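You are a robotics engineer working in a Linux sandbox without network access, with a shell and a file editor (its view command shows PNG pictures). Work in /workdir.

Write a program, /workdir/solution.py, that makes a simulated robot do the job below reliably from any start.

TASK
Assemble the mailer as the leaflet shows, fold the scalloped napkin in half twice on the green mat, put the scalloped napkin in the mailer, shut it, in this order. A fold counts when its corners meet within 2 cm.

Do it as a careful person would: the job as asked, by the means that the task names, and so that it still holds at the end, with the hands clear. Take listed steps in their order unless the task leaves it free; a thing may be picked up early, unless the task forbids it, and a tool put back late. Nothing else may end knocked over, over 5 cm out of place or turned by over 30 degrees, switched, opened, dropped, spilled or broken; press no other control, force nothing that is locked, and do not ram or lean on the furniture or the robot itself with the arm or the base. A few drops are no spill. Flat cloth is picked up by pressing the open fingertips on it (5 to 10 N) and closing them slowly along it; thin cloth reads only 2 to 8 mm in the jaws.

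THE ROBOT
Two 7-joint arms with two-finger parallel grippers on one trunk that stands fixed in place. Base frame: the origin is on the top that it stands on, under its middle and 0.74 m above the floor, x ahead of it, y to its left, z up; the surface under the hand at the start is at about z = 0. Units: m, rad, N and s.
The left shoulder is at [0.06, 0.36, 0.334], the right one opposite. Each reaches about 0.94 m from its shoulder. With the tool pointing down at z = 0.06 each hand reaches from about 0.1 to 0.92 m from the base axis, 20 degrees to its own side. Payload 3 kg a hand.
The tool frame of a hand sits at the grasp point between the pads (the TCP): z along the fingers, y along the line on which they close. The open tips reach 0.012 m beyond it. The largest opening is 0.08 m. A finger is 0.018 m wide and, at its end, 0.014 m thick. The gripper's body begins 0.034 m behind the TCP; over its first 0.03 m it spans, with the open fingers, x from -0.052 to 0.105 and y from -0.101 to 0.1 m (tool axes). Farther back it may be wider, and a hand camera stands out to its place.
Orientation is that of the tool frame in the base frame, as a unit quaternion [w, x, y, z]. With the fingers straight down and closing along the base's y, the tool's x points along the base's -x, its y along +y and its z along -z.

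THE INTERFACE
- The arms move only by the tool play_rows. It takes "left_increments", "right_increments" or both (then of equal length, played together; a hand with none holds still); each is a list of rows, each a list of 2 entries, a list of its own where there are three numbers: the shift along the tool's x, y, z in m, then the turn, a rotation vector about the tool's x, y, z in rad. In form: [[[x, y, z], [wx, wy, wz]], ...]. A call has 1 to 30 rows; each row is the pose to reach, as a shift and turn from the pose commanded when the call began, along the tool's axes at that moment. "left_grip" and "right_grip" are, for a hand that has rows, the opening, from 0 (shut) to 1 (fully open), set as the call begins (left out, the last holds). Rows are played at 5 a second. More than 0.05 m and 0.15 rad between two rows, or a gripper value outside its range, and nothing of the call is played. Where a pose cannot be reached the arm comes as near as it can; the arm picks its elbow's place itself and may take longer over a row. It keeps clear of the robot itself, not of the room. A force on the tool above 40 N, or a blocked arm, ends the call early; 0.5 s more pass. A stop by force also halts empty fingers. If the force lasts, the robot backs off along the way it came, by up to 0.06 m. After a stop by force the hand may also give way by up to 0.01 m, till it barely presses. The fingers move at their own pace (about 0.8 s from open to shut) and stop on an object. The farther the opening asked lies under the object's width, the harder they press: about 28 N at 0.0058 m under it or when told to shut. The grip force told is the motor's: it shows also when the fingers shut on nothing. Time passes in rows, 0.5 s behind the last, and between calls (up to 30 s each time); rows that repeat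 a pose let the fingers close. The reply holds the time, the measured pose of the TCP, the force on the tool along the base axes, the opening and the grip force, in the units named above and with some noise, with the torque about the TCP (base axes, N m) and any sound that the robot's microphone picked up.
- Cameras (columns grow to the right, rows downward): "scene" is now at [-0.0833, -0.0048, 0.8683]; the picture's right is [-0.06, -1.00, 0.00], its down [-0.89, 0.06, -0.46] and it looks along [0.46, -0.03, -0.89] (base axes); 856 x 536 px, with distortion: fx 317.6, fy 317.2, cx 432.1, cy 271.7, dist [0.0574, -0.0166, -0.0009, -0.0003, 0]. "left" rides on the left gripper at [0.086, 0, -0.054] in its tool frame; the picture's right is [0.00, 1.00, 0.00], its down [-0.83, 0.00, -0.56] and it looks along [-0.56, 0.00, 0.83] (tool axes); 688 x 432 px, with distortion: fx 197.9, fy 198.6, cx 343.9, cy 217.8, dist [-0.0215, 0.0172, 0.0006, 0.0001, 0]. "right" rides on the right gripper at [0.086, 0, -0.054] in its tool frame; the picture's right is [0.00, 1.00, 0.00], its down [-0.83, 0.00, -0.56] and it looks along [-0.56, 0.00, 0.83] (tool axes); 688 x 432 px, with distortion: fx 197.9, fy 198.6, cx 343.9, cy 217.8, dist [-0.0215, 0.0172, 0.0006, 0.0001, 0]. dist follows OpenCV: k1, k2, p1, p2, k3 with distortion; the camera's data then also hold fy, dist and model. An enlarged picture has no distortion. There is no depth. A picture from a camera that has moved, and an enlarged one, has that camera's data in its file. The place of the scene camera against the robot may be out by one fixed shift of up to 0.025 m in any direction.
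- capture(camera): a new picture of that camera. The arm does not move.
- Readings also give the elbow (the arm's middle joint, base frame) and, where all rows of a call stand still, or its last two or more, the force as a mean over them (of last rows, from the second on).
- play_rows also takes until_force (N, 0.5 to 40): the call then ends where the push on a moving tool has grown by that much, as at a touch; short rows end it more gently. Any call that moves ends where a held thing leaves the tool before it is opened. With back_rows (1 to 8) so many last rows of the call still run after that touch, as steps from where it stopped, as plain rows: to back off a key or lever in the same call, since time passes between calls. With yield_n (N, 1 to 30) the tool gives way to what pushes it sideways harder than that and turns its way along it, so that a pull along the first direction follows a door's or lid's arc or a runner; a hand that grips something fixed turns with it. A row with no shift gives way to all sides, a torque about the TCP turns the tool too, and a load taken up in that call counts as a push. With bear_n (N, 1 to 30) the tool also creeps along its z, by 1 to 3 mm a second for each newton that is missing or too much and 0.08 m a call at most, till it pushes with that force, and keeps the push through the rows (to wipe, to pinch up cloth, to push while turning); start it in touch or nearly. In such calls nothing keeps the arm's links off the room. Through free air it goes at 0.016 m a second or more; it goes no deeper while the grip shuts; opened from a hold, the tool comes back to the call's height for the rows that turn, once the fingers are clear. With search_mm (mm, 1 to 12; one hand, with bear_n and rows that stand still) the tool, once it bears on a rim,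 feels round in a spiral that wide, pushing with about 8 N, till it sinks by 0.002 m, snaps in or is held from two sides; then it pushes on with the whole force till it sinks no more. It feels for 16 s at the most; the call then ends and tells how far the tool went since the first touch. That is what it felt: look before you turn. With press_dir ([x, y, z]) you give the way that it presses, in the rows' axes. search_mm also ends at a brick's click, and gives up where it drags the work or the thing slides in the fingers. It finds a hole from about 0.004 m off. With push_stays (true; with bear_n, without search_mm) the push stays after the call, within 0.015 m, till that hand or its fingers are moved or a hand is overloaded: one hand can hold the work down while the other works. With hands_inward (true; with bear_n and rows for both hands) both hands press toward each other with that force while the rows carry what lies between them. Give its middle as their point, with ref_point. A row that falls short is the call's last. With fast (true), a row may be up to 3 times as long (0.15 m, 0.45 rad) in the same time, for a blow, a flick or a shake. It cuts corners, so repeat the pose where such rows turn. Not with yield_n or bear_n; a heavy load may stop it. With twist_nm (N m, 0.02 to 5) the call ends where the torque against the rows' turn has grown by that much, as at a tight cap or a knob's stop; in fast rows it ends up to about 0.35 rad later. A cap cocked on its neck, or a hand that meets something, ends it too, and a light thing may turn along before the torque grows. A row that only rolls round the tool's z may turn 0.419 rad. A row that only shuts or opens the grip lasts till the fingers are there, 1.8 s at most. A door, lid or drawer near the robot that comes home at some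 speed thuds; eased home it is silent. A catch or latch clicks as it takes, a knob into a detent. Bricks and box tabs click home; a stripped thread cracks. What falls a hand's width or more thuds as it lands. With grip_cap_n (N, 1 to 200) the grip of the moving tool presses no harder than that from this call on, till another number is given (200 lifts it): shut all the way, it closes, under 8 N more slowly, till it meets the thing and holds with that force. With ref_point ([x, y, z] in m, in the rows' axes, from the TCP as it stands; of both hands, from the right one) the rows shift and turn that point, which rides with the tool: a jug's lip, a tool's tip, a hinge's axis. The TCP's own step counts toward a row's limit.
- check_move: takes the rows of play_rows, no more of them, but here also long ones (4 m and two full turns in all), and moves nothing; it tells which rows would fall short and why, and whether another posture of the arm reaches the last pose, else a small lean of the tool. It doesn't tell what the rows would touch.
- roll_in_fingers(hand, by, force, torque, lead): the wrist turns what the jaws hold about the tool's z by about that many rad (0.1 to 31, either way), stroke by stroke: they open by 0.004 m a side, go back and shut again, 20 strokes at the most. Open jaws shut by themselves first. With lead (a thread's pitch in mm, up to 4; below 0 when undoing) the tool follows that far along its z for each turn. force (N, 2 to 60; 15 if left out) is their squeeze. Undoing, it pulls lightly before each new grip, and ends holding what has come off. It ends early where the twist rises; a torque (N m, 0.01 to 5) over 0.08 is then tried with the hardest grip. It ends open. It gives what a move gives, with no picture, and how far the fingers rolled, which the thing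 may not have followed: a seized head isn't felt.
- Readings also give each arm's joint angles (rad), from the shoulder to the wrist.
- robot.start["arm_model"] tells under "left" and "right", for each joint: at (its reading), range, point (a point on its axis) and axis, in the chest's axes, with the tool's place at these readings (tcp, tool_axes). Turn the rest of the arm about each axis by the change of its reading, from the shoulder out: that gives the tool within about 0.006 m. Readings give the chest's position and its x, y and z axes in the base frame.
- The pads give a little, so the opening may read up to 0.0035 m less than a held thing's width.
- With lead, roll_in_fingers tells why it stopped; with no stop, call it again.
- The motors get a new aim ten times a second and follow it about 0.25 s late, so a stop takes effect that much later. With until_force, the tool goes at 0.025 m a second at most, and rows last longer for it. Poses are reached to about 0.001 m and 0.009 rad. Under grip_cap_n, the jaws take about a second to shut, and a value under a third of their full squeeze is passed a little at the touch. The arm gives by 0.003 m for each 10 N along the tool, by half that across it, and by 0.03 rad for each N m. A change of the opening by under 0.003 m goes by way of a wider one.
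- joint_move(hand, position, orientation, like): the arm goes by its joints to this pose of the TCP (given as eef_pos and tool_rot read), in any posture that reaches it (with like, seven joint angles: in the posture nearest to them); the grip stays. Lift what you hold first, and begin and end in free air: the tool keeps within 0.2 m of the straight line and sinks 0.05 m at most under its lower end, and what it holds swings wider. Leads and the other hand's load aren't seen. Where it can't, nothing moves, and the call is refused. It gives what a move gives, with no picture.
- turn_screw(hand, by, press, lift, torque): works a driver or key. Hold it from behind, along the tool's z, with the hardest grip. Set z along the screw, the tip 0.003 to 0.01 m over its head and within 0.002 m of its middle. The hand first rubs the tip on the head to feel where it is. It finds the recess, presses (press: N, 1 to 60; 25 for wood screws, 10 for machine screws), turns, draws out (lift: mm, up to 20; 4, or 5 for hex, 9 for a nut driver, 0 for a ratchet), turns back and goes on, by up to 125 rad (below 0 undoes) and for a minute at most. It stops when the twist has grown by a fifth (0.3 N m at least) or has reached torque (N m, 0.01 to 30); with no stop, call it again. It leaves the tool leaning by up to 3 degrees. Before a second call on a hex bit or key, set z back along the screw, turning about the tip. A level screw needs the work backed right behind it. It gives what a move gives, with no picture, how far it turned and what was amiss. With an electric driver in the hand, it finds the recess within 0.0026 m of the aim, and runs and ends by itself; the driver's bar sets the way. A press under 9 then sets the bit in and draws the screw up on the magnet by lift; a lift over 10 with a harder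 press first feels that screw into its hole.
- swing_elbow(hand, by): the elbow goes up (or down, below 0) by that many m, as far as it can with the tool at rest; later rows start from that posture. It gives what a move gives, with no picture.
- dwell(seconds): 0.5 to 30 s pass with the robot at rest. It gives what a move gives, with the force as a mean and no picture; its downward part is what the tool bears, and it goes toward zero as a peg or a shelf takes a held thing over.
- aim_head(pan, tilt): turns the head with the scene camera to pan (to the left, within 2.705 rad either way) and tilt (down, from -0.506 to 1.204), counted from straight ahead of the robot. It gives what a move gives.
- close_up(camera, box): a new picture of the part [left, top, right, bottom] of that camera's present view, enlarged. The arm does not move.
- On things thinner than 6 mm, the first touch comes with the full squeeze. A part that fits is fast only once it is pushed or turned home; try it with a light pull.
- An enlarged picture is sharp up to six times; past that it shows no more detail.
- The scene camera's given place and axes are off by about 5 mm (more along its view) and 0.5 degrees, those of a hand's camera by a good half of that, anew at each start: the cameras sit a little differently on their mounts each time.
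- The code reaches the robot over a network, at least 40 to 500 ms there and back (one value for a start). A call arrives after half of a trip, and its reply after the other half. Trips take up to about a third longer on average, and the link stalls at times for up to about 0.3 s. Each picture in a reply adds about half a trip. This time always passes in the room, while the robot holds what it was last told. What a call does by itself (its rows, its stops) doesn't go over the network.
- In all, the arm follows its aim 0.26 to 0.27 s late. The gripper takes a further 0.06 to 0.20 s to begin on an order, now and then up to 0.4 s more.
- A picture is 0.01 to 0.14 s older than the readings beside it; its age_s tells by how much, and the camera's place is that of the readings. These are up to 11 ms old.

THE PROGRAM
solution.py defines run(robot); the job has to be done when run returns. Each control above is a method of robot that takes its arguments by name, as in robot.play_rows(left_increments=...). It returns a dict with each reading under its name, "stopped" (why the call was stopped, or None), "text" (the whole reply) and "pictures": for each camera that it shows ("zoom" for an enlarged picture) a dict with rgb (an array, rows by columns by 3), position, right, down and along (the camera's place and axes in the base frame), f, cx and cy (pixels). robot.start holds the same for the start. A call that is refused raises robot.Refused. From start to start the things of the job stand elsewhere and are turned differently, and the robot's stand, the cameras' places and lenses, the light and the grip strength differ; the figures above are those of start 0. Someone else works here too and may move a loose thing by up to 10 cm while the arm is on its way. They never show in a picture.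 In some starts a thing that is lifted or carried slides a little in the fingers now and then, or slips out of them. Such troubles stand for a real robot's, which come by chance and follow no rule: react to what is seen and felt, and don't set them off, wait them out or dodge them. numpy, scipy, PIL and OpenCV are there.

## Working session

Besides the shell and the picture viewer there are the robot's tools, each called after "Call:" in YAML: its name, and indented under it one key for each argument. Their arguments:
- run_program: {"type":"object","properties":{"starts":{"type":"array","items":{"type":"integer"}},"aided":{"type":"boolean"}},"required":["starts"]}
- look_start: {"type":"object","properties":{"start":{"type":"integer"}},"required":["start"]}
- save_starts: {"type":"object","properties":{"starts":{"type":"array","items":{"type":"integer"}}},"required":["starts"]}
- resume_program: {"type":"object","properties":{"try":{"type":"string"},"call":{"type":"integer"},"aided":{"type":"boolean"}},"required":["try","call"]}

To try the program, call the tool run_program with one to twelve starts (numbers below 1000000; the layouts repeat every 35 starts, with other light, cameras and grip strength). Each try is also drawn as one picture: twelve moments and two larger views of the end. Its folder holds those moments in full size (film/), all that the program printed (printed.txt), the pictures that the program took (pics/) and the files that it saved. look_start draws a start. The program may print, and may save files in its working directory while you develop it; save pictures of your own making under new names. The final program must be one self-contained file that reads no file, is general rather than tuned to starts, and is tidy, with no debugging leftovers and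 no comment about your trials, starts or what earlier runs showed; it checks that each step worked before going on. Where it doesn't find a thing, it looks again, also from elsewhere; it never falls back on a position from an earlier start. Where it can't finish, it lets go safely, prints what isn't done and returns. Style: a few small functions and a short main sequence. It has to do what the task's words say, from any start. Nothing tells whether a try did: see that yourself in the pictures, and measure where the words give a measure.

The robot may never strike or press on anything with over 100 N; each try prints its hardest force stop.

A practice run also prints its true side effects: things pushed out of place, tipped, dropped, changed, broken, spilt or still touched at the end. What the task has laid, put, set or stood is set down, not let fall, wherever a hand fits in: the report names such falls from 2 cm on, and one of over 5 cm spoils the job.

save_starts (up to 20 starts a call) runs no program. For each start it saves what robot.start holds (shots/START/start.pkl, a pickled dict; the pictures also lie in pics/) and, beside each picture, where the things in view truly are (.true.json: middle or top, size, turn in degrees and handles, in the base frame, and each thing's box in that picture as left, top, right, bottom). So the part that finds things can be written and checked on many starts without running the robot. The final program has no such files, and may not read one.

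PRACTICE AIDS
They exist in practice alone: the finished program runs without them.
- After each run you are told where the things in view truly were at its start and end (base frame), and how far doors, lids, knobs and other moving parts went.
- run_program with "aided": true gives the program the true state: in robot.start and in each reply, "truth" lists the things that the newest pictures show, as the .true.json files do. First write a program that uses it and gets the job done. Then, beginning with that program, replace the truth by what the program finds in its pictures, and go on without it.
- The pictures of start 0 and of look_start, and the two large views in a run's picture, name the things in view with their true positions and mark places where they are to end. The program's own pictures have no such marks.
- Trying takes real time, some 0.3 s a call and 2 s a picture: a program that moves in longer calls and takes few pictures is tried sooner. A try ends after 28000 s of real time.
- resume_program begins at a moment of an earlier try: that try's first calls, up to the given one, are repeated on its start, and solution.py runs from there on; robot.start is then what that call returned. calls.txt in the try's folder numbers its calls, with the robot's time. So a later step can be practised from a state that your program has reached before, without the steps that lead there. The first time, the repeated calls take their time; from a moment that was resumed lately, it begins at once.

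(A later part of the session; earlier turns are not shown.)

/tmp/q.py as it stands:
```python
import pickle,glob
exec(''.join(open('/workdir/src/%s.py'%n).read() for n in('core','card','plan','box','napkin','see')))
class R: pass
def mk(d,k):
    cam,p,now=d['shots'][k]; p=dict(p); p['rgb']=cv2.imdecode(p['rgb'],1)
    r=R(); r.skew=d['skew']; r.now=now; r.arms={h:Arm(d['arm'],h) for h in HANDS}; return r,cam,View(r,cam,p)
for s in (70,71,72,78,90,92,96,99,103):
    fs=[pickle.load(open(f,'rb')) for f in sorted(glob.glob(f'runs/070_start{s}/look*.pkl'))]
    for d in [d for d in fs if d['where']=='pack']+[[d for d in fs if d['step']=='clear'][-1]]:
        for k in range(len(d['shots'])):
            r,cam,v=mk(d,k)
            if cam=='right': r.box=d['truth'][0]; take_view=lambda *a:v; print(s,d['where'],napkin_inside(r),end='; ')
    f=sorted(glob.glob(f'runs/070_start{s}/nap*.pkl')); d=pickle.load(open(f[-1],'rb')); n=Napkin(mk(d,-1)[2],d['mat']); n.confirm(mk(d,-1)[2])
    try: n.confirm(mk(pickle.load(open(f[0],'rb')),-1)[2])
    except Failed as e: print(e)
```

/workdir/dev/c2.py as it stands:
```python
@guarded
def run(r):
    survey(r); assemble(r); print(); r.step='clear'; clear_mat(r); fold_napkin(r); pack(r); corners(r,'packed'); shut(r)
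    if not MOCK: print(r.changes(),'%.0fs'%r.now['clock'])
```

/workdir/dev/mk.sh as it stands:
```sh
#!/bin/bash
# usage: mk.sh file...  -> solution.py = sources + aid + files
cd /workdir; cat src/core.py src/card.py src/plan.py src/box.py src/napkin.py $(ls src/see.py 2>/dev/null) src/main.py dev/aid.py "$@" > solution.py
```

View /tmp/a.png

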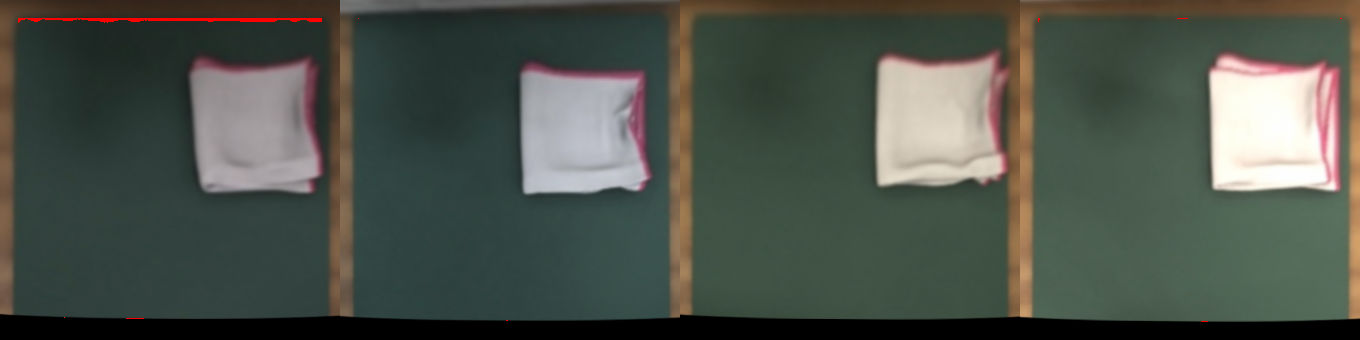

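```bash
cd /workdir; sed -i 's/self.outside = on_mat \& ~around/self.outside = (abs(cells - middle).max(2) < MAT - 0.02) \& ~around/' src/see.py; python3 /tmp/q.py; dev/mk.sh dev/c2.py; python3 -c "import solution"
```

```text
white 0.61 of 1.00 70 pack True; white 0.61 of 1.00 70 pack True; c0 c46184 the napkin has been moved
white 0.64 of 1.00 71 pack True; white 0.64 of 1.00 71 pack True; c0 c48321 the napkin has been moved
white 0.65 of 1.00 72 pack True; white 0.65 of 1.00 72 pack True; c0 c44451 the napkin has been moved
white 0.62 of 1.00 78 pack True; white 0.62 of 1.00 78 pack True; c0 c44056 the napkin has been moved
white 0.67 of 1.00 90 pack True; white 0.67 of 1.00 90 pack True; c0 c47644 the napkin has been moved
white 0.63 of 1.00 92 pack True; white 0.63 of 1.00 92 pack True; c0 c42887 the napkin has been moved
white 0.60 of 1.00 96 pack True; white 0.60 of 1.00 96 pack True; c0 c46093 the napkin has been moved
white 0.62 of 1.00 99 pack True; white 0.62 of 1.00 99 pack True; c0 c47954 the napkin has been moved
white 0.58 of 1.00 103 pack True; white 0.58 of 1.00 103 pack True; c0 c46606 the napkin has been moved
```

Call:
run_program:
  starts: [108,109,111,116,118,119,125,127,129,131,138,139]
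  aided: true

```text
start 108: the program ran to its end; ended at 942 s after 571 calls; force stops 0; side effects: none; picture: runs/072_start108/film.png
truly, at the start (base frame, m): mailer middle [0.299, -0.195, 0.002], turned 82.0 degrees; scalloped napkin middle [0.366, 0.179, 0.003], its own corners [[0.238, 0.3, 0.004], [0.243, 0.056, 0.004], [0.49, 0.06, 0.004], [0.484, 0.305, 0.004]], 100% lying open; green mat top [0.37, 0.18, 0.003], turned -90.0 degrees; mailer inside top [0.295, -0.194, 0.003], turned 82.0 degrees; mailer leaflet middle [0.642, 0.195, 0.133], turned -91.0 degrees; round seal middle [0.437, 0.475, 0.05], turned -90.0 degrees; seal block middle [0.465, 0.475, 0.025], turned -90.0 degrees; mailer front wall middle [0.408, -0.211, 0.002], turned to 0.0 degrees (shut 90.0, open 0.0); mailer right front ear middle [0.427, -0.078, 0.002], turned to -0.0 degrees (shut 90.0, open 0.0); mailer left front ear middle [0.388, -0.343, 0.002], turned to -0.0 degrees (shut 90.0, open 0.0); teal hemmed napkin middle [0.295, 0.485, 0.002], its own corners [[0.229, 0.543, 0.001], [0.228, 0.538, 0.002], [0.233, 0.538, 0.003], [0.234, 0.541, 0.003]], 27% lying open; purple hemmed napkin middle [0.455, 0.63, 0.002], its own corners [[0.391, 0.691, 0.001], [0.39, 0.685, 0.002], [0.395, 0.686, 0.003], [0.396, 0.688, 0.003]], 27% lying open
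truly, at the end (base frame, m): mailer middle [0.373, -0.141, 0.002], turned -81.0 degrees; green mat top [0.37, 0.18, 0.003], turned -90.0 degrees; mailer inside top [0.377, -0.14, 0.003], turned -81.0 degrees; round seal middle [0.437, 0.475, 0.05], turned -90.0 degrees; mailer right wall top middle [0.387, -0.235, 0.05], turned to 80.4 degrees (shut 90.0, open 0.0); seal block middle [0.465, 0.475, 0.025], turned -90.0 degrees; mailer right outer wall middle [0.387, -0.238, 0.026], turned to 89.5 degrees (shut 90.0, open 0.0); mailer right lid wing middle [0.381, -0.228, 0.03], turned to 88.6 degrees (shut 90.0, open 0.0); mailer right inner wall middle [0.386, -0.231, 0.027], turned to 98.7 degrees (shut 90.0, open 0.0); mailer right front ear middle [0.338, -0.242, 0.028], turned to 89.9 degrees (shut 90.0, open 0.0); teal hemmed napkin middle [0.295, 0.485, 0.002], its own corners [[0.229, 0.543, 0.001], [0.228, 0.538, 0.002], [0.233, 0.538, 0.003], [0.234, 0.541, 0.003]], 27% lying open; mailer lid middle [0.373, -0.14, 0.048], turned to 89.8 degrees (shut 90.0, open 0.0); purple hemmed napkin middle [0.455, 0.63, 0.002], its own corners [[0.391, 0.691, 0.001], [0.39, 0.685, 0.002], [0.395, 0.686, 0.003], [0.396, 0.688, 0.003]], 27% lying open; green hemmed napkin middle [0.29, 0.646, 0.002], its own corners [[0.231, 0.71, 0.001], [0.229, 0.704, 0.002], [0.234, 0.705, 0.003], [0.235, 0.707, 0.003]], 27% lying open; mailer back wall middle [0.458, -0.128, 0.026], turned to 91.5 degrees (shut 90.0, open 0.0); mailer tuck flap middle [0.29, -0.153, 0.025], turned to 89.5 degrees (shut 90.0, open 0.0)
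truly, parts that move: mailer front wall turns from 90 (shut) to 0 (open) degrees: 0 at the start, -0.1 to 103.8 on the way, 84.9 at the end; mailer right front ear turns from 90 (shut) to 0 (open) degrees: -0 at the start, -0 to 157.2 on the way, 89.9 at the end; mailer left front ear turns from 90 (shut) to 0 (open) degrees: -0 at the start, -0 to 155.3 on the way, 89.8 at the end; mailer right outer wall turns from 90 (shut) to 0 (open) degrees: 0 at the start, -1 to 91.5 on the way, 89.5 at the end; mailer right wall top turns from 90 (shut) to 0 (open) degrees: 0 at the start, -0.2 to 98.1 on the way, 80.4 at the end; mailer back wall turns from 90 (shut) to 0 (open) degrees: -0 at the start, -0 to 137.9 on the way, 91.5 at the end; mailer left outer wall turns from 90 (shut) to 0 (open) degrees: 0 at the start, 0 to 93.8 on the way, 89.5 at the end; mailer right inner wall turns from 90 (shut) to 0 (open) degrees: 0 at the start, 0 to 111 on the way, 98.7 at the end
mat err [1. 1.] leaflet [-11.   3.] skew [  6.653 -14.109  18.141] 27s
raise_front_[52] raise_back_w[79] crease_back_[134] fold_ears[176] fold_ears[218] close_side[242] close_side[287] fold_wing[318] fold_wing[347] fold_tuck[364] 
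#393 size[250,249] spread[5,3] yaw2  span 348 c0 rw1.6 lw1.2 #433 size[121,253] spread[4,7] yaw1  span 251 c1 rw2.6 #455 R [[93,-132,19],[99,-134,4],[93,-142,5],[101,-135,14]] span 17
#472 size[122,138] spread[6,6] yaw-3 [[-5,1],[-3,3],[-8,-5],[-1,1]] span 10 #474 size[124,135] spread[7,6] yaw-3 [[-7,0],[-5,2],[-10,-6],[-3,0]] span 10 c1 rw3.4 white 0.58 of 1.00 #506 packed [[182,-541,10],[185,-539,4],[175,-543,5],[185,-542,8]] span 11
RESCUE37 shut_lid[529]  941s
stops

start 109: the program ran to its end; ended at 974 s after 602 calls; force stops 1, the hardest at 40 N; side effects: none; picture: runs/072_start109/film.png
truly, at the start (base frame, m): mailer middle [0.273, -0.28, 0.002], turned -156.0 degrees; scalloped napkin middle [0.316, 0.129, 0.003], its own corners [[0.188, 0.25, 0.004], [0.193, 0.006, 0.004], [0.44, 0.01, 0.004], [0.434, 0.255, 0.004]], 100% lying open; green mat top [0.32, 0.13, 0.003], turned -90.0 degrees; mailer inside top [0.275, -0.283, 0.003], turned -156.0 degrees; mailer leaflet middle [0.594, 0.118, 0.133], turned -89.0 degrees; mailer left back ear middle [0.44, -0.326, 0.002], turned to 0.0 degrees (shut 90.0, open 0.0); mailer left lid wing middle [0.46, -0.443, 0.002], turned to 0.0 degrees (shut 90.0, open 0.0); mailer back wall middle [0.318, -0.381, 0.002], turned to -0.0 degrees (shut 90.0, open 0.0); mailer lid middle [0.362, -0.48, 0.002], turned to 0.0 degrees (shut 90.0, open 0.0); mailer left outer wall middle [0.386, -0.23, 0.002], turned to 0.0 degrees (shut 90.0, open 0.0); mailer left wall top middle [0.411, -0.219, 0.002], turned to 0.0 degrees (shut 90.0, open 0.0); mailer left inner wall middle [0.435, -0.208, 0.002], turned to 0.0 degrees (shut 90.0, open 0.0); mailer tuck flap middle [0.405, -0.577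, 0.002], turned to 0.0 degrees (shut 90.0, open 0.0); mailer right lid wing middle [0.269, -0.528, 0.002], turned to 0.0 degrees (shut 90.0, open 0.0); mailer left front ear middle [0.352, -0.126, 0.002], turned to -0.0 degrees (shut 90.0, open 0.0); mailer front wall middle [0.229, -0.179, 0.002], turned to 0.0 degrees (shut 90.0, open 0.0)
truly, at the end (base frame, m): mailer middle [0.345, -0.188, 0.002], turned -80.0 degrees; green mat top [0.32, 0.13, 0.003], turned -90.0 degrees; mailer inside top [0.349, -0.187, 0.003], turned -80.0 degrees; round seal middle [0.387, 0.425, 0.05], turned -90.0 degrees; seal block middle [0.415, 0.425, 0.025], turned -90.0 degrees; mailer right wall top middle [0.362, -0.282, 0.05], turned to 79.8 degrees (shut 90.0, open 0.0); mailer right lid wing middle [0.355, -0.275, 0.035], turned to 88.4 degrees (shut 90.0, open 0.0); mailer right outer wall middle [0.362, -0.285, 0.026], turned to 89.5 degrees (shut 90.0, open 0.0); mailer right inner wall middle [0.361, -0.278, 0.027], turned to 99.2 degrees (shut 90.0, open 0.0); mailer right front ear middle [0.313, -0.29, 0.028], turned to 89.9 degrees (shut 90.0, open 0.0); teal hemmed napkin middle [0.245, 0.435, 0.002], its own corners [[0.179, 0.493, 0.001], [0.178, 0.488, 0.002], [0.183, 0.488, 0.003], [0.184, 0.491, 0.003]], 27% lying open; purple hemmed napkin middle [0.405, 0.58, 0.002], its own corners [[0.341, 0.641, 0.001], [0.34, 0.635, 0.002], [0.345, 0.636, 0.003], [0.346, 0.638, 0.003]], 27% lying open; mailer lid middle [0.346, -0.188, 0.052], turned to 86.7 degrees (shut 90.0, open 0.0); mailer back wall middle [0.43, -0.173, 0.026], turned to 91.5 degrees (shut 90.0, open 0.0); mailer tuck flap middle [0.244, -0.206, 0.046], turned to 28.9 degrees (shut 90.0, open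 0.0); green hemmed napkin middle [0.24, 0.596, 0.002], its own corners [[0.181, 0.66, 0.001], [0.179, 0.654, 0.002], [0.184, 0.655, 0.003], [0.185, 0.657, 0.003]], 27% lying open
truly, parts that move: mailer left back ear turns from 90 (shut) to 0 (open) degrees: 0 at the start, -1 to 158.5 on the way, 89.7 at the end; mailer left lid wing turns from 90 (shut) to 0 (open) degrees: 0 at the start, 0 to 105.1 on the way, 88.4 at the end; mailer back wall turns from 90 (shut) to 0 (open) degrees: -0 at the start, -0 to 137.7 on the way, 91.5 at the end; mailer lid turns from 90 (shut) to 0 (open) degrees: 0 at the start, -1 to 87.7 on the way, 86.7 at the end; mailer left outer wall turns from 90 (shut) to 0 (open) degrees: 0 at the start, 0 to 94.1 on the way, 89.5 at the end; mailer left wall top turns from 90 (shut) to 0 (open) degrees: 0 at the start, 0 to 98.8 on the way, 79.6 at the end; mailer left inner wall turns from 90 (shut) to 0 (open) degrees: 0 at the start, 0 to 108.8 on the way, 99.4 at the end; mailer tuck flap turns from 90 (shut) to 0 (open) degrees: 0 at the start, 0 to 98.8 on the way, 28.9 at the end
mat err [1. 1.] leaflet [-13.   2.] skew [18.486  4.1   14.582] 27s
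raise_front_[49] raise_back_w[86] crease_back_[129] fold_ears[183] fold_ears[218] close_side[244] close_side[291] fold_wing[325] fold_wing[354] fold_tuck[377] 
#407 size[247,247] spread[1,1] yaw1  span 348 c0 r!w1.7 lw1.7 #456 size[122,250] spread[1,1] yaw-1  span 245 c0 rw2.7 #480 R [[95,-127,23],[99,-126,4],[101,-129,5],[101,-137,9]] span 19
#498 size[127,134] spread[3,7] yaw-4 [[-1,3],[-5,11],[-4,7],[-2,-1]] span 12 #500 size[126,132] spread[3,6] yaw-3 [[-1,3],[-5,11],[-4,7],[-2,-1]] span 12 c1 rw3.2 white 0.61 of 1.00 #531 packed [[206,-544,8],[196,-546,4],[196,-545,5],[194,-549,7]] span 13
shut_lid[555] 
FAILED the lid is not tucked in
stops #425 gather:10

start 111: the program ran to its end; ended at 1497 s after 815 calls; force stops 5, the hardest at 54 N; side effects: none; picture: runs/072_start111/film.png
truly, at the start (base frame, m): mailer middle [0.263, -0.292, 0.002], turned 84.0 degrees; scalloped napkin middle [0.316, 0.079, 0.003], its own corners [[0.188, 0.2, 0.004], [0.193, -0.044, 0.004], [0.44, -0.04, 0.004], [0.434, 0.205, 0.004]], 100% lying open; green mat top [0.32, 0.08, 0.003], turned -90.0 degrees; mailer inside top [0.259, -0.292, 0.003], turned 84.0 degrees; mailer leaflet middle [0.599, 0.01, 0.133], turned -90.0 degrees; mailer front wall middle [0.373, -0.304, 0.002], turned to 0.0 degrees (shut 90.0, open 0.0); mailer left front ear middle [0.358, -0.437, 0.002], turned to -0.0 degrees (shut 90.0, open 0.0); mailer right front ear middle [0.386, -0.171, 0.002], turned to -0.0 degrees (shut 90.0, open 0.0); mailer left outer wall middle [0.25, -0.414, 0.002], turned to 0.0 degrees (shut 90.0, open 0.0); mailer left wall top middle [0.247, -0.442, 0.002], turned to 0.0 degrees (shut 90.0, open 0.0); mailer left inner wall middle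 [0.245, -0.468, 0.002], turned to 0.0 degrees (shut 90.0, open 0.0); mailer right outer wall middle [0.276, -0.171, 0.002], turned to 0.0 degrees (shut 90.0, open 0.0); mailer right inner wall middle [0.281, -0.117, 0.002], turned to 0.0 degrees (shut 90.0, open 0.0); mailer right wall top middle [0.279, -0.143, 0.002], turned to 0.0 degrees (shut 90.0, open 0.0); round seal middle [0.387, 0.375, 0.05], turned -90.0 degrees; seal block middle [0.415, 0.375, 0.025], turned -90.0 degrees
truly, at the end (base frame, m): mailer middle [0.347, -0.239, 0.002], turned -81.0 degrees; green mat top [0.32, 0.08, 0.003], turned -90.0 degrees; mailer inside top [0.351, -0.238, 0.003], turned -81.0 degrees; round seal middle [0.387, 0.375, 0.05], turned -90.0 degrees; seal block middle [0.415, 0.375, 0.025], turned -90.0 degrees; mailer right wall top middle [0.362, -0.333, 0.05], turned to 80.1 degrees (shut 90.0, open 0.0); mailer right outer wall middle [0.362, -0.336, 0.026], turned to 89.5 degrees (shut 90.0, open 0.0); mailer right lid wing middle [0.356, -0.326, 0.03], turned to 88.6 degrees (shut 90.0, open 0.0); mailer right inner wall middle [0.361, -0.329, 0.027], turned to 99.0 degrees (shut 90.0, open 0.0); mailer right front ear middle [0.313, -0.34, 0.028], turned to 89.9 degrees (shut 90.0, open 0.0); mailer leaflet middle [0.603, 0.237, 0.133], turned -90.0 degrees; teal hemmed napkin middle [0.245, 0.385, 0.002], its own corners [[0.179, 0.443, 0.001], [0.178, 0.438, 0.002], [0.183, 0.438, 0.003], [0.184, 0.441, 0.003]], 27% lying open; purple hemmed napkin middle [0.405, 0.53, 0.002], its own corners [[0.341, 0.591, 0.001], [0.34, 0.585, 0.002], [0.345, 0.586, 0.003], [0.346, 0.588, 0.003]], 27% lying open; mailer lid middle [0.348, -0.239, 0.048], turned to 89.9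 degrees (shut 90.0, open 0.0); mailer back wall middle [0.433, -0.226, 0.026], turned to 91.1 degrees (shut 90.0, open 0.0); green hemmed napkin middle [0.24, 0.546, 0.002], its own corners [[0.181, 0.61, 0.001], [0.179, 0.604, 0.002], [0.184, 0.605, 0.003], [0.185, 0.607, 0.003]], 27% lying open
truly, parts that move: mailer front wall turns from 90 (shut) to 0 (open) degrees: 0 at the start, 0 to 97.6 on the way, 84.9 at the end; mailer left front ear turns from 90 (shut) to 0 (open) degrees: -0 at the start, -0.3 to 161.2 on the way, 89.9 at the end; mailer right front ear turns from 90 (shut) to 0 (open) degrees: -0 at the start, -5 to 158.8 on the way, 89.9 at the end; mailer left outer wall turns from 90 (shut) to 0 (open) degrees: 0 at the start, -0.4 to 94.1 on the way, 89.5 at the end; mailer left wall top turns from 90 (shut) to 0 (open) degrees: 0 at the start, 0 to 97.5 on the way, 79.3 at the end; mailer left inner wall turns from 90 (shut) to 0 (open) degrees: 0 at the start, 0 to 110.2 on the way, 99.7 at the end; mailer right outer wall turns from 90 (shut) to 0 (open) degrees: 0 at the start, -7.6 to 91.5 on the way, 89.5 at the end; mailer right inner wall turns from 90 (shut) to 0 (open) degrees: 0 at the start, -0.7 to 109.5 on the way, 99 at the end
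mat err [3. 1.] leaflet [-16.   0.] skew [-15.873   7.653   9.986] 35s
raise the front wall: a move was stopped: stopped in row 4 (left hand): the force on the tool passed its limit at 47 N (the readings are from after the stop); the commanded pose is now the measured one
RESCUE14 raise_front_[206] raise_back_w[252] crease_back_[306] fold_ears[390] fold_ears[437] close_side[455] close_side[493] fold_wing[531] fold_wing[561] fold_tuck[584] 
#624 size[249,247] spread[2,1] yaw2  span 348 c0 rw1.5 lw1.6 #665 size[123,248] spread[1,3] yaw-1  span 245 c0 rw2.2 #687 R [[98,-138,8],[97,-130,4],[95,-135,5],[96,-140,7]] span 10
#706 size[126,133] spread[1,3] yaw-4 [[0,2],[-2,9],[-5,4],[-2,-1]] span 10 #708 size[126,131] spread[1,2] yaw-3 [[0,2],[-2,9],[-5,4],[-2,-1]] span 10 c1 rw3.3 white 0.62 of 1.00 #742 packed [[144,-603,7],[142,-599,4],[142,-597,5],[141,-602,6]] span 7
shut_lid[766]  1495s
stops #90 carry_blank:17 #92 carry_blank:17 #93 back_off:3 #96 back_off:4 #112 carry_blank:17

start 116: the program ran to its end; ended at 985 s after 609 calls; force stops 0; side effects: none; picture: runs/072_start116/film.png
truly, at the start (base frame, m): mailer middle [0.263, -0.27, 0.002], turned 79.0 degrees; scalloped napkin middle [0.316, 0.129, 0.003], its own corners [[0.188, 0.25, 0.004], [0.193, 0.006, 0.004], [0.44, 0.01, 0.004], [0.434, 0.255, 0.004]], 100% lying open; green mat top [0.32, 0.13, 0.003], turned -90.0 degrees; mailer inside top [0.259, -0.269, 0.003], turned 79.0 degrees; mailer leaflet middle [0.58, 0.117, 0.133], turned -91.0 degrees; mailer front wall middle [0.371, -0.291, 0.002], turned to 0.0 degrees (shut 90.0, open 0.0); mailer right front ear middle [0.395, -0.16, 0.002], turned to -0.0 degrees (shut 90.0, open 0.0); mailer left front ear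 middle [0.344, -0.422, 0.002], turned to -0.0 degrees (shut 90.0, open 0.0); mailer right inner wall middle [0.296, -0.097, 0.002], turned to 0.0 degrees (shut 90.0, open 0.0); mailer right wall top middle [0.291, -0.123, 0.002], turned to 0.0 degrees (shut 90.0, open 0.0)
truly, at the end (base frame, m): mailer middle [0.347, -0.188, 0.002], turned -80.0 degrees; green mat top [0.32, 0.13, 0.003], turned -90.0 degrees; mailer inside top [0.351, -0.188, 0.003], turned -80.0 degrees; round seal middle [0.387, 0.425, 0.05], turned -90.0 degrees; seal block middle [0.415, 0.425, 0.025], turned -90.0 degrees; mailer right wall top middle [0.363, -0.282, 0.05], turned to 80.0 degrees (shut 90.0, open 0.0); mailer right lid wing middle [0.356, -0.276, 0.035], turned to 88.4 degrees (shut 90.0, open 0.0); mailer right outer wall middle [0.363, -0.286, 0.026], turned to 89.5 degrees (shut 90.0, open 0.0); mailer right inner wall middle [0.362, -0.279, 0.027], turned to 99.0 degrees (shut 90.0, open 0.0); mailer right front ear middle [0.314, -0.29, 0.028], turned to 89.9 degrees (shut 90.0, open 0.0); teal hemmed napkin middle [0.245, 0.435, 0.002], its own corners [[0.179, 0.493, 0.001], [0.178, 0.488, 0.002], [0.183, 0.488, 0.003], [0.184, 0.491, 0.003]], 27% lying open; purple hemmed napkin middle [0.405, 0.58, 0.002], its own corners [[0.341, 0.641, 0.001], [0.34, 0.635, 0.002], [0.345, 0.636, 0.003], [0.346, 0.638, 0.003]], 27% lying open; mailer lid middle [0.348, -0.188, 0.052], turned to 87.4 degrees (shut 90.0, open 0.0); mailer back wall middle [0.432, -0.174, 0.026], turned to 90.9 degrees (shut 90.0, open 0.0); mailer tuck flap middle [0.246, -0.206, 0.046], turned to 25.1 degrees (shut 90.0, open 0.0); green hemmed napkin middle [0.24, 0.596, 0.002], its own corners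 [[0.181, 0.66, 0.001], [0.179, 0.654, 0.002], [0.184, 0.655, 0.003], [0.185, 0.657, 0.003]], 27% lying open
truly, parts that move: mailer front wall turns from 90 (shut) to 0 (open) degrees: 0 at the start, 0 to 101.7 on the way, 84.9 at the end; mailer right front ear turns from 90 (shut) to 0 (open) degrees: -0 at the start, -0 to 155 on the way, 89.9 at the end; mailer left front ear turns from 90 (shut) to 0 (open) degrees: -0 at the start, -0 to 156.3 on the way, 89.8 at the end; mailer right inner wall turns from 90 (shut) to 0 (open) degrees: 0 at the start, 0 to 110.4 on the way, 99 at the end; mailer right wall top turns from 90 (shut) to 0 (open) degrees: 0 at the start, -0.2 to 98.2 on the way, 80 at the end; mailer right outer wall turns from 90 (shut) to 0 (open) degrees: 0 at the start, -0.8 to 91.4 on the way, 89.5 at the end; mailer right back ear turns from 90 (shut) to 0 (open) degrees: 0 at the start, -4.4 to 159.8 on the way, 89.7 at the end; mailer back wall turns from 90 (shut) to 0 (open) degrees: -0 at the start, -0 to 137.5 on the way, 90.9 at the end
mat err [1. 1.] leaflet [1. 7.] skew [  0.459 -15.28   22.827] 33s
raise_front_[63] raise_back_w[101] crease_back_[144] fold_ears[189] fold_ears[231] close_side[256] close_side[301] fold_wing[332] RESCUE30 fold_wing[361] fold_tuck[384] 
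#419 size[250,248] spread[3,3] yaw2  span 348 c0 rw1.6 lw1.6 #469 size[119,254] spread[4,6] yaw-1  span 252 c0 rw2.5 #491 R [[86,-128,20],[95,-129,4],[85,-137,6],[90,-131,17]] span 18
#510 size[129,130] spread[3,-3] yaw-1 [[-4,-1],[0,5],[-9,-4],[-4,0]] span 13 #512 size[129,130] spread[3,-3] yaw-1 [[-4,-1],[0,5],[-9,-4],[-4,0]] span 13 c2 rw3.4 white 0.62 of 1.00 #543 packed [[191,-511,9],[196,-509,4],[181,-513,5],[190,-511,7]] span 16
shut_lid[562] 
FAILED the lid is not tucked in
stops

start 118: the program ran to its end; ended at 1031 s after 566 calls; force stops 0; side effects: none; picture: runs/072_start118/film.png
truly, at the start (base frame, m): mailer middle [0.354, -0.239, 0.002], turned -139.0 degrees; scalloped napkin middle [0.316, 0.129, 0.003], its own corners [[0.188, 0.25, 0.004], [0.193, 0.006, 0.004], [0.44, 0.01, 0.004], [0.434, 0.255, 0.004]], 100% lying open; green mat top [0.32, 0.13, 0.003], turned -90.0 degrees; mailer inside top [0.357, -0.242, 0.003], turned -139.0 degrees; mailer leaflet middle [0.584, 0.173, 0.133], turned -89.0 degrees; mailer left back ear middle [0.527, -0.233, 0.002], turned to 0.0 degrees (shut 90.0, open 0.0); mailer back wall middle [0.427, -0.322, 0.002], turned to -0.0 degrees (shut 90.0, open 0.0); mailer left lid wing middle [0.581, -0.339, 0.002], turned to 0.0 degrees (shut 90.0, open 0.0); mailer left outer wall middle [0.446, -0.158, 0.002], turned to 0.0 degrees (shut 90.0, open 0.0); mailer left wall top middle [0.466, -0.14, 0.002], turned to 0.0 degrees (shut 90.0, open 0.0); mailer left inner wall middle [0.487, -0.122, 0.002], turned to 0.0 degrees (shut 90.0, open 0.0); mailer lid middle [0.499, -0.404, 0.002], turned to 0.0 degrees (shut 90.0, open 0.0); mailer left front ear middle [0.382,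 -0.068, 0.002], turned to -0.0 degrees (shut 90.0, open 0.0); mailer right back ear middle [0.326, -0.409, 0.002], turned to 0.0 degrees (shut 90.0, open 0.0); mailer right lid wing middle [0.424, -0.477, 0.002], turned to 0.0 degrees (shut 90.0, open 0.0); mailer tuck flap middle [0.568, -0.483, 0.002], turned to 0.0 degrees (shut 90.0, open 0.0)
truly, at the end (base frame, m): mailer middle [0.344, -0.191, 0.002], turned -80.0 degrees; green mat top [0.32, 0.13, 0.003], turned -90.0 degrees; mailer inside top [0.348, -0.19, 0.003], turned -80.0 degrees; round seal middle [0.387, 0.425, 0.05], turned -90.0 degrees; seal block middle [0.415, 0.425, 0.025], turned -90.0 degrees; mailer right wall top middle [0.361, -0.284, 0.05], turned to 79.7 degrees (shut 90.0, open 0.0); mailer right outer wall middle [0.361, -0.287, 0.026], turned to 89.5 degrees (shut 90.0, open 0.0); mailer right lid wing middle [0.356, -0.277, 0.03], turned to 88.6 degrees (shut 90.0, open 0.0); mailer right inner wall middle [0.36, -0.281, 0.027], turned to 99.3 degrees (shut 90.0, open 0.0); mailer right front ear middle [0.312, -0.293, 0.028], turned to 89.9 degrees (shut 90.0, open 0.0); teal hemmed napkin middle [0.245, 0.435, 0.002], its own corners [[0.179, 0.493, 0.001], [0.178, 0.488, 0.002], [0.183, 0.488, 0.003], [0.184, 0.491, 0.003]], 27% lying open; purple hemmed napkin middle [0.405, 0.58, 0.002], its own corners [[0.341, 0.641, 0.001], [0.34, 0.635, 0.002], [0.345, 0.636, 0.003], [0.346, 0.638, 0.003]], 27% lying open; mailer lid middle [0.345, -0.19, 0.048], turned to 91.0 degrees (shut 90.0, open 0.0); mailer back wall middle [0.429, -0.175, 0.026], turned to 90.2 degrees (shut 90.0, open 0.0); mailer leaflet middle [0.584, 0.173, 0.133], turned -89.0 degrees; green hemmed napkin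 middle [0.24, 0.596, 0.002], its own corners [[0.181, 0.66, 0.001], [0.179, 0.654, 0.002], [0.184, 0.655, 0.003], [0.185, 0.657, 0.003]], 27% lying open
truly, parts that move: mailer left back ear turns from 90 (shut) to 0 (open) degrees: 0 at the start, -1.1 to 158.7 on the way, 89.7 at the end; mailer back wall turns from 90 (shut) to 0 (open) degrees: -0 at the start, -0 to 138 on the way, 90.2 at the end; mailer left lid wing turns from 90 (shut) to 0 (open) degrees: 0 at the start, -0.1 to 104.7 on the way, 88.6 at the end; mailer left outer wall turns from 90 (shut) to 0 (open) degrees: 0 at the start, 0 to 94.3 on the way, 89.5 at the end; mailer left wall top turns from 90 (shut) to 0 (open) degrees: 0 at the start, 0 to 98.2 on the way, 79.3 at the end; mailer left inner wall turns from 90 (shut) to 0 (open) degrees: 0 at the start, 0 to 110.2 on the way, 99.7 at the end; mailer lid turns from 90 (shut) to 0 (open) degrees: 0 at the start, -0.9 to 91 on the way, 91 at the end; mailer left front ear turns from 90 (shut) to 0 (open) degrees: -0 at the start, -0 to 156.9 on the way, 89.8 at the end
mat err [3. 1.] leaflet [-1. -1.] skew [-14.129  -6.492   6.133] 31s
raise_front_[32] raise_back_w[68] crease_back_[109] fold_ears[151] fold_ears[193] close_side[218] close_side[263] fold_wing[301] fold_wing[331] fold_tuck[354] 
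#383 size[250,247] spread[2,2] yaw2  span 348 c0 rw1.6 lw1.4 #420 size[122,250] spread[5,12] yaw-1  span 245 c0 rw2.6 #444 R [[103,-97,25],[99,-127,4],[91,-132,5],[95,-99,22]] span 42
#462 size[127,130] spread[2,-1] yaw-2 [[-1,-1],[1,5],[-6,-2],[-15,-8]] span 21 #464 size[127,129] spread[2,-4] yaw-1 [[-1,-1],[1,5],[-6,-2],[-15,-8]] span 21 c0 rw2.9 white 0.60 of 1.00 #495 packed [[199,-540,10],[197,-542,4],[195,-540,5],[180,-536,12]] span 20
shut_lid[519]  1029s
stops

start 119: the program ran to its end; ended at 961 s after 554 calls; force stops 2, the hardest at 40 N; side effects: none; picture: runs/072_start119/film.png
truly, at the start (base frame, m): mailer middle [0.297, -0.25, 0.002], turned -110.0 degrees; scalloped napkin middle [0.366, 0.179, 0.003], its own corners [[0.238, 0.3, 0.004], [0.243, 0.056, 0.004], [0.49, 0.06, 0.004], [0.484, 0.305, 0.004]], 100% lying open; green mat top [0.37, 0.18, 0.003], turned -90.0 degrees; mailer inside top [0.3, -0.251, 0.003], turned -110.0 degrees; mailer leaflet middle [0.642, 0.253, 0.133], turned -90.0 degrees; mailer tuck flap middle [0.601, -0.363, 0.002], turned to 0.0 degrees (shut 90.0, open 0.0); mailer lid middle [0.502, -0.326, 0.002], turned to 0.0 degrees (shut 90.0, open 0.0); mailer left lid wing middle [0.544, -0.23, 0.002], turned to 0.0 degrees (shut 90.0, open 0.0); mailer right lid wing middle [0.471, -0.426, 0.002], turned to 0.0 degrees (shut 90.0, open 0.0); mailer back wall middle [0.4, -0.288, 0.002], turned to -0.0 degrees (shut 90.0, open 0.0); mailer left back ear middle [0.446, -0.162, 0.002], turned to 0.0 degrees (shut 90.0, open 0.0); mailer right back ear middle [0.353, -0.414, 0.002], turned to 0.0 degrees (shut 90.0, open 0.0); mailer left outer wall middle [0.339, -0.135, 0.002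], turned to 0.0 degrees (shut 90.0, open 0.0); mailer left wall top middle [0.349, -0.11, 0.002], turned to 0.0 degrees (shut 90.0, open 0.0); mailer left inner wall middle [0.358, -0.084, 0.002], turned to 0.0 degrees (shut 90.0, open 0.0); mailer right outer wall middle [0.254, -0.365, 0.002], turned to 0.0 degrees (shut 90.0, open 0.0)
truly, at the end (base frame, m): mailer middle [0.376, -0.169, 0.002], turned -81.0 degrees; green mat top [0.37, 0.18, 0.003], turned -90.0 degrees; mailer inside top [0.38, -0.168, 0.003], turned -81.0 degrees; round seal middle [0.437, 0.475, 0.05], turned -90.0 degrees; mailer right wall top middle [0.392, -0.263, 0.05], turned to 79.4 degrees (shut 90.0, open 0.0); seal block middle [0.465, 0.475, 0.025], turned -90.0 degrees; mailer right outer wall middle [0.393, -0.266, 0.026], turned to 89.5 degrees (shut 90.0, open 0.0); mailer right lid wing middle [0.386, -0.256, 0.03], turned to 88.6 degrees (shut 90.0, open 0.0); mailer right inner wall middle [0.391, -0.259, 0.027], turned to 99.6 degrees (shut 90.0, open 0.0); mailer right front ear middle [0.343, -0.271, 0.028], turned to 89.9 degrees (shut 90.0, open 0.0); teal hemmed napkin middle [0.295, 0.485, 0.002], its own corners [[0.229, 0.543, 0.001], [0.228, 0.538, 0.002], [0.233, 0.538, 0.003], [0.234, 0.541, 0.003]], 27% lying open; mailer lid middle [0.377, -0.169, 0.048], turned to 89.7 degrees (shut 90.0, open 0.0); mailer back wall middle [0.461, -0.155, 0.026], turned to 91.5 degrees (shut 90.0, open 0.0); purple hemmed napkin middle [0.455, 0.63, 0.002], its own corners [[0.391, 0.691, 0.001], [0.39, 0.685, 0.002], [0.395, 0.686, 0.003], [0.396, 0.688, 0.003]], 27% lying open; mailer tuck flap middle [0.294, -0.183, 0.026], turned to 89.6 degrees (shut 90.0, open 0.0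); mailer front wall middle [0.289, -0.184, 0.025], turned to 84.8 degrees (shut 90.0, open 0.0)
truly, parts that move: mailer tuck flap turns from 90 (shut) to 0 (open) degrees: 0 at the start, -0.5 to 99 on the way, 89.6 at the end; mailer lid turns from 90 (shut) to 0 (open) degrees: 0 at the start, -0.7 to 89.7 on the way, 89.7 at the end; mailer left lid wing turns from 90 (shut) to 0 (open) degrees: 0 at the start, -0.3 to 105.8 on the way, 88.6 at the end; mailer right lid wing turns from 90 (shut) to 0 (open) degrees: 0 at the start, -0.2 to 104.9 on the way, 88.6 at the end; mailer back wall turns from 90 (shut) to 0 (open) degrees: -0 at the start, -0 to 137.5 on the way, 91.5 at the end; mailer left back ear turns from 90 (shut) to 0 (open) degrees: 0 at the start, -0.9 to 157.7 on the way, 89.7 at the end; mailer right back ear turns from 90 (shut) to 0 (open) degrees: 0 at the start, -4.4 to 162 on the way, 89.7 at the end; mailer left outer wall turns from 90 (shut) to 0 (open) degrees: 0 at the start, 0 to 94.2 on the way, 89.5 at the end
mat err [1. 1.] leaflet [-11.   3.] skew [-12.456 -11.375   1.058] 29s
raise_front_[50] raise_back_w[90] crease_back_[119] fold_ears[152] fold_ears[187] close_side[212] close_side[256] fold_wing[287] fold_wing[317] fold_tuck[340] 
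#369 size[249,248] spread[2,1] yaw2  span 348 c0 rw1.7 lw1.7 #409 size[121,251] spread[2,2] yaw0  span 246 c0 rw2.8 #433 R [[100,-123,18],[99,-132,4],[98,-139,5],[98,-129,12]] span 21
#453 size[125,140] spread[8,10] yaw-8 [[1,10],[3,7],[2,0],[1,9]] span 10 #455 size[125,140] spread[8,10] yaw-8 [[1,10],[3,7],[2,0],[1,9]] span 10 c1 rw2.7 white 0.57 of 1.00 #486 packed [[189,-536,10],[176,-545,4],[179,-547,6],[187,-537,8]] span 17
shut_lid[510]  960s
stops #38 carry_blank:17 #59 walk_edge_up:17

start 125: the program ran to its end; ended at 1200 s after 664 calls; force stops 3, the hardest at 40 N; side effects: none; picture: runs/072_start125/film.png
truly, at the start (base frame, m): mailer middle [0.293, -0.359, 0.002], turned -87.0 degrees; scalloped napkin middle [0.316, 0.029, 0.003], its own corners [[0.188, 0.151, 0.004], [0.194, -0.094, 0.004], [0.44, -0.089, 0.004], [0.434, 0.155, 0.004]], 100% lying open; green mat top [0.32, 0.03, 0.003], turned -90.0 degrees; mailer inside top [0.297, -0.358, 0.003], turned -87.0 degrees; mailer leaflet middle [0.595, 0.052, 0.133], turned -90.0 degrees; mailer right outer wall middle [0.299, -0.481, 0.002], turned to 0.0 degrees (shut 90.0, open 0.0); mailer back wall middle [0.403, -0.353, 0.002], turned to -0.0 degrees (shut 90.0, open 0.0); mailer right back ear middle [0.409, -0.487, 0.002], turned to 0.0 degrees (shut 90.0, open 0.0); mailer right wall top middle [0.301, -0.508, 0.002], turned to 0.0 degrees (shut 90.0, open 0.0); mailer right inner wall middle [0.302, -0.535, 0.002], turned to 0.0 degrees (shut 90.0, open 0.0); mailer front wall middle [0.183, -0.364, 0.002], turned to 0.0 degrees (shut 90.0, open 0.0); mailer right front ear middle [0.191, -0.498, 0.002], turned to -0.0 degrees (shut 90.0, open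 0.0); mailer right lid wing middle [0.523, -0.451, 0.002], turned to 0.0 degrees (shut 90.0, open 0.0); mailer left lid wing middle [0.512, -0.242, 0.002], turned to 0.0 degrees (shut 90.0, open 0.0); mailer lid middle [0.512, -0.347, 0.002], turned to 0.0 degrees (shut 90.0, open 0.0); mailer left outer wall middle [0.287, -0.236, 0.002], turned to 0.0 degrees (shut 90.0, open 0.0)
truly, at the end (base frame, m): green mat top [0.32, 0.03, 0.003], turned -90.0 degrees; mailer inside top [0.379, -0.286, 0.003], turned -82.0 degrees; mailer right wall top middle [0.388, -0.381, 0.05], turned to 80.2 degrees (shut 90.0, open 0.0); mailer right lid wing middle [0.382, -0.374, 0.03], turned to 88.6 degrees (shut 90.0, open 0.0); mailer right inner wall middle [0.388, -0.377, 0.027], turned to 98.8 degrees (shut 90.0, open 0.0); mailer right outer wall middle [0.389, -0.384, 0.026], turned to 89.5 degrees (shut 90.0, open 0.0); mailer lid middle [0.376, -0.286, 0.048], turned to 89.5 degrees (shut 90.0, open 0.0); mailer back wall middle [0.46, -0.275, 0.026], turned to 91.5 degrees (shut 90.0, open 0.0); round seal middle [0.387, 0.325, 0.05], turned -90.0 degrees; mailer left wall top middle [0.362, -0.192, 0.05], turned to 79.9 degrees (shut 90.0, open 0.0); mailer tuck flap middle [0.292, -0.298, 0.026], turned to 89.8 degrees (shut 90.0, open 0.0); seal block middle [0.415, 0.325, 0.025], turned -90.0 degrees; mailer front wall middle [0.287, -0.298, 0.025], turned to 84.9 degrees (shut 90.0, open 0.0); mailer left outer wall middle [0.362, -0.189, 0.026], turned to 89.5 degrees (shut 90.0, open 0.0); teal hemmed napkin middle [0.244, 0.336, 0.002], its own corners [[0.179, 0.393, 0.001], [0.178, 0.388, 0.002], [0.183, 0.389, 0.003], [0.184, 0.391, 0.003]], 27% lying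 open; purple hemmed napkin middle [0.404, 0.481, 0.002], its own corners [[0.341, 0.541, 0.001], [0.34, 0.535, 0.002], [0.345, 0.536, 0.003], [0.346, 0.538, 0.003]], 27% lying open
truly, parts that move: mailer right outer wall turns from 90 (shut) to 0 (open) degrees: 0 at the start, -0.8 to 91.4 on the way, 89.5 at the end; mailer back wall turns from 90 (shut) to 0 (open) degrees: -0 at the start, -0 to 138.1 on the way, 91.5 at the end; mailer right back ear turns from 90 (shut) to 0 (open) degrees: 0 at the start, -5.3 to 160.3 on the way, 89.7 at the end; mailer right wall top turns from 90 (shut) to 0 (open) degrees: 0 at the start, -0.2 to 98.8 on the way, 80.2 at the end; mailer right inner wall turns from 90 (shut) to 0 (open) degrees: 0 at the start, 0 to 111.1 on the way, 98.8 at the end; mailer front wall turns from 90 (shut) to 0 (open) degrees: 0 at the start, -0.1 to 92 on the way, 84.9 at the end; mailer right front ear turns from 90 (shut) to 0 (open) degrees: -0 at the start, -0 to 155.3 on the way, 89.9 at the end; mailer right lid wing turns from 90 (shut) to 0 (open) degrees: 0 at the start, -0.7 to 105 on the way, 88.6 at the end
mat err [3. 1.] leaflet [-12.   0.] skew [-18.034  -6.782   0.087] 32s
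raise the front wall: a move was stopped: stopped in row 5 (left hand): the force on the tool passed its limit at 40 N (the readings are from after the stop); the commanded pose is now the measured one
raise_front_[93] raise_back_w[134] crease_back_[179] fold_ears[231] fold_ears[266] close_side[297] close_side[337] fold_wing[372] fold_wing[402] fold_tuck[425] 
#465 size[249,247] spread[2,1] yaw2  span 348 c0 rw1.6 lw1.5 #504 size[125,247] spread[1,1] yaw-0  span 245 c1 rw2.7 #526 R [[100,-129,21],[95,-131,4],[98,-136,5],[97,-143,13]] span 18
#547 size[130,140] spread[8,14] yaw-8 [[4,11],[-4,14],[-2,8],[0,1]] span 14 #549 size[130,139] spread[8,12] yaw-7 [[4,11],[-4,14],[-2,8],[0,1]] span 14 c1 rw2.9 white 0.60 of 1.00 #582 packed [[181,-545,8],[167,-544,4],[169,-545,5],[167,-550,7]] span 15
shut_lid[607]  1198s
stops #43 carry_blank:17 #45 carry_blank:17 #60 carry_blank:14

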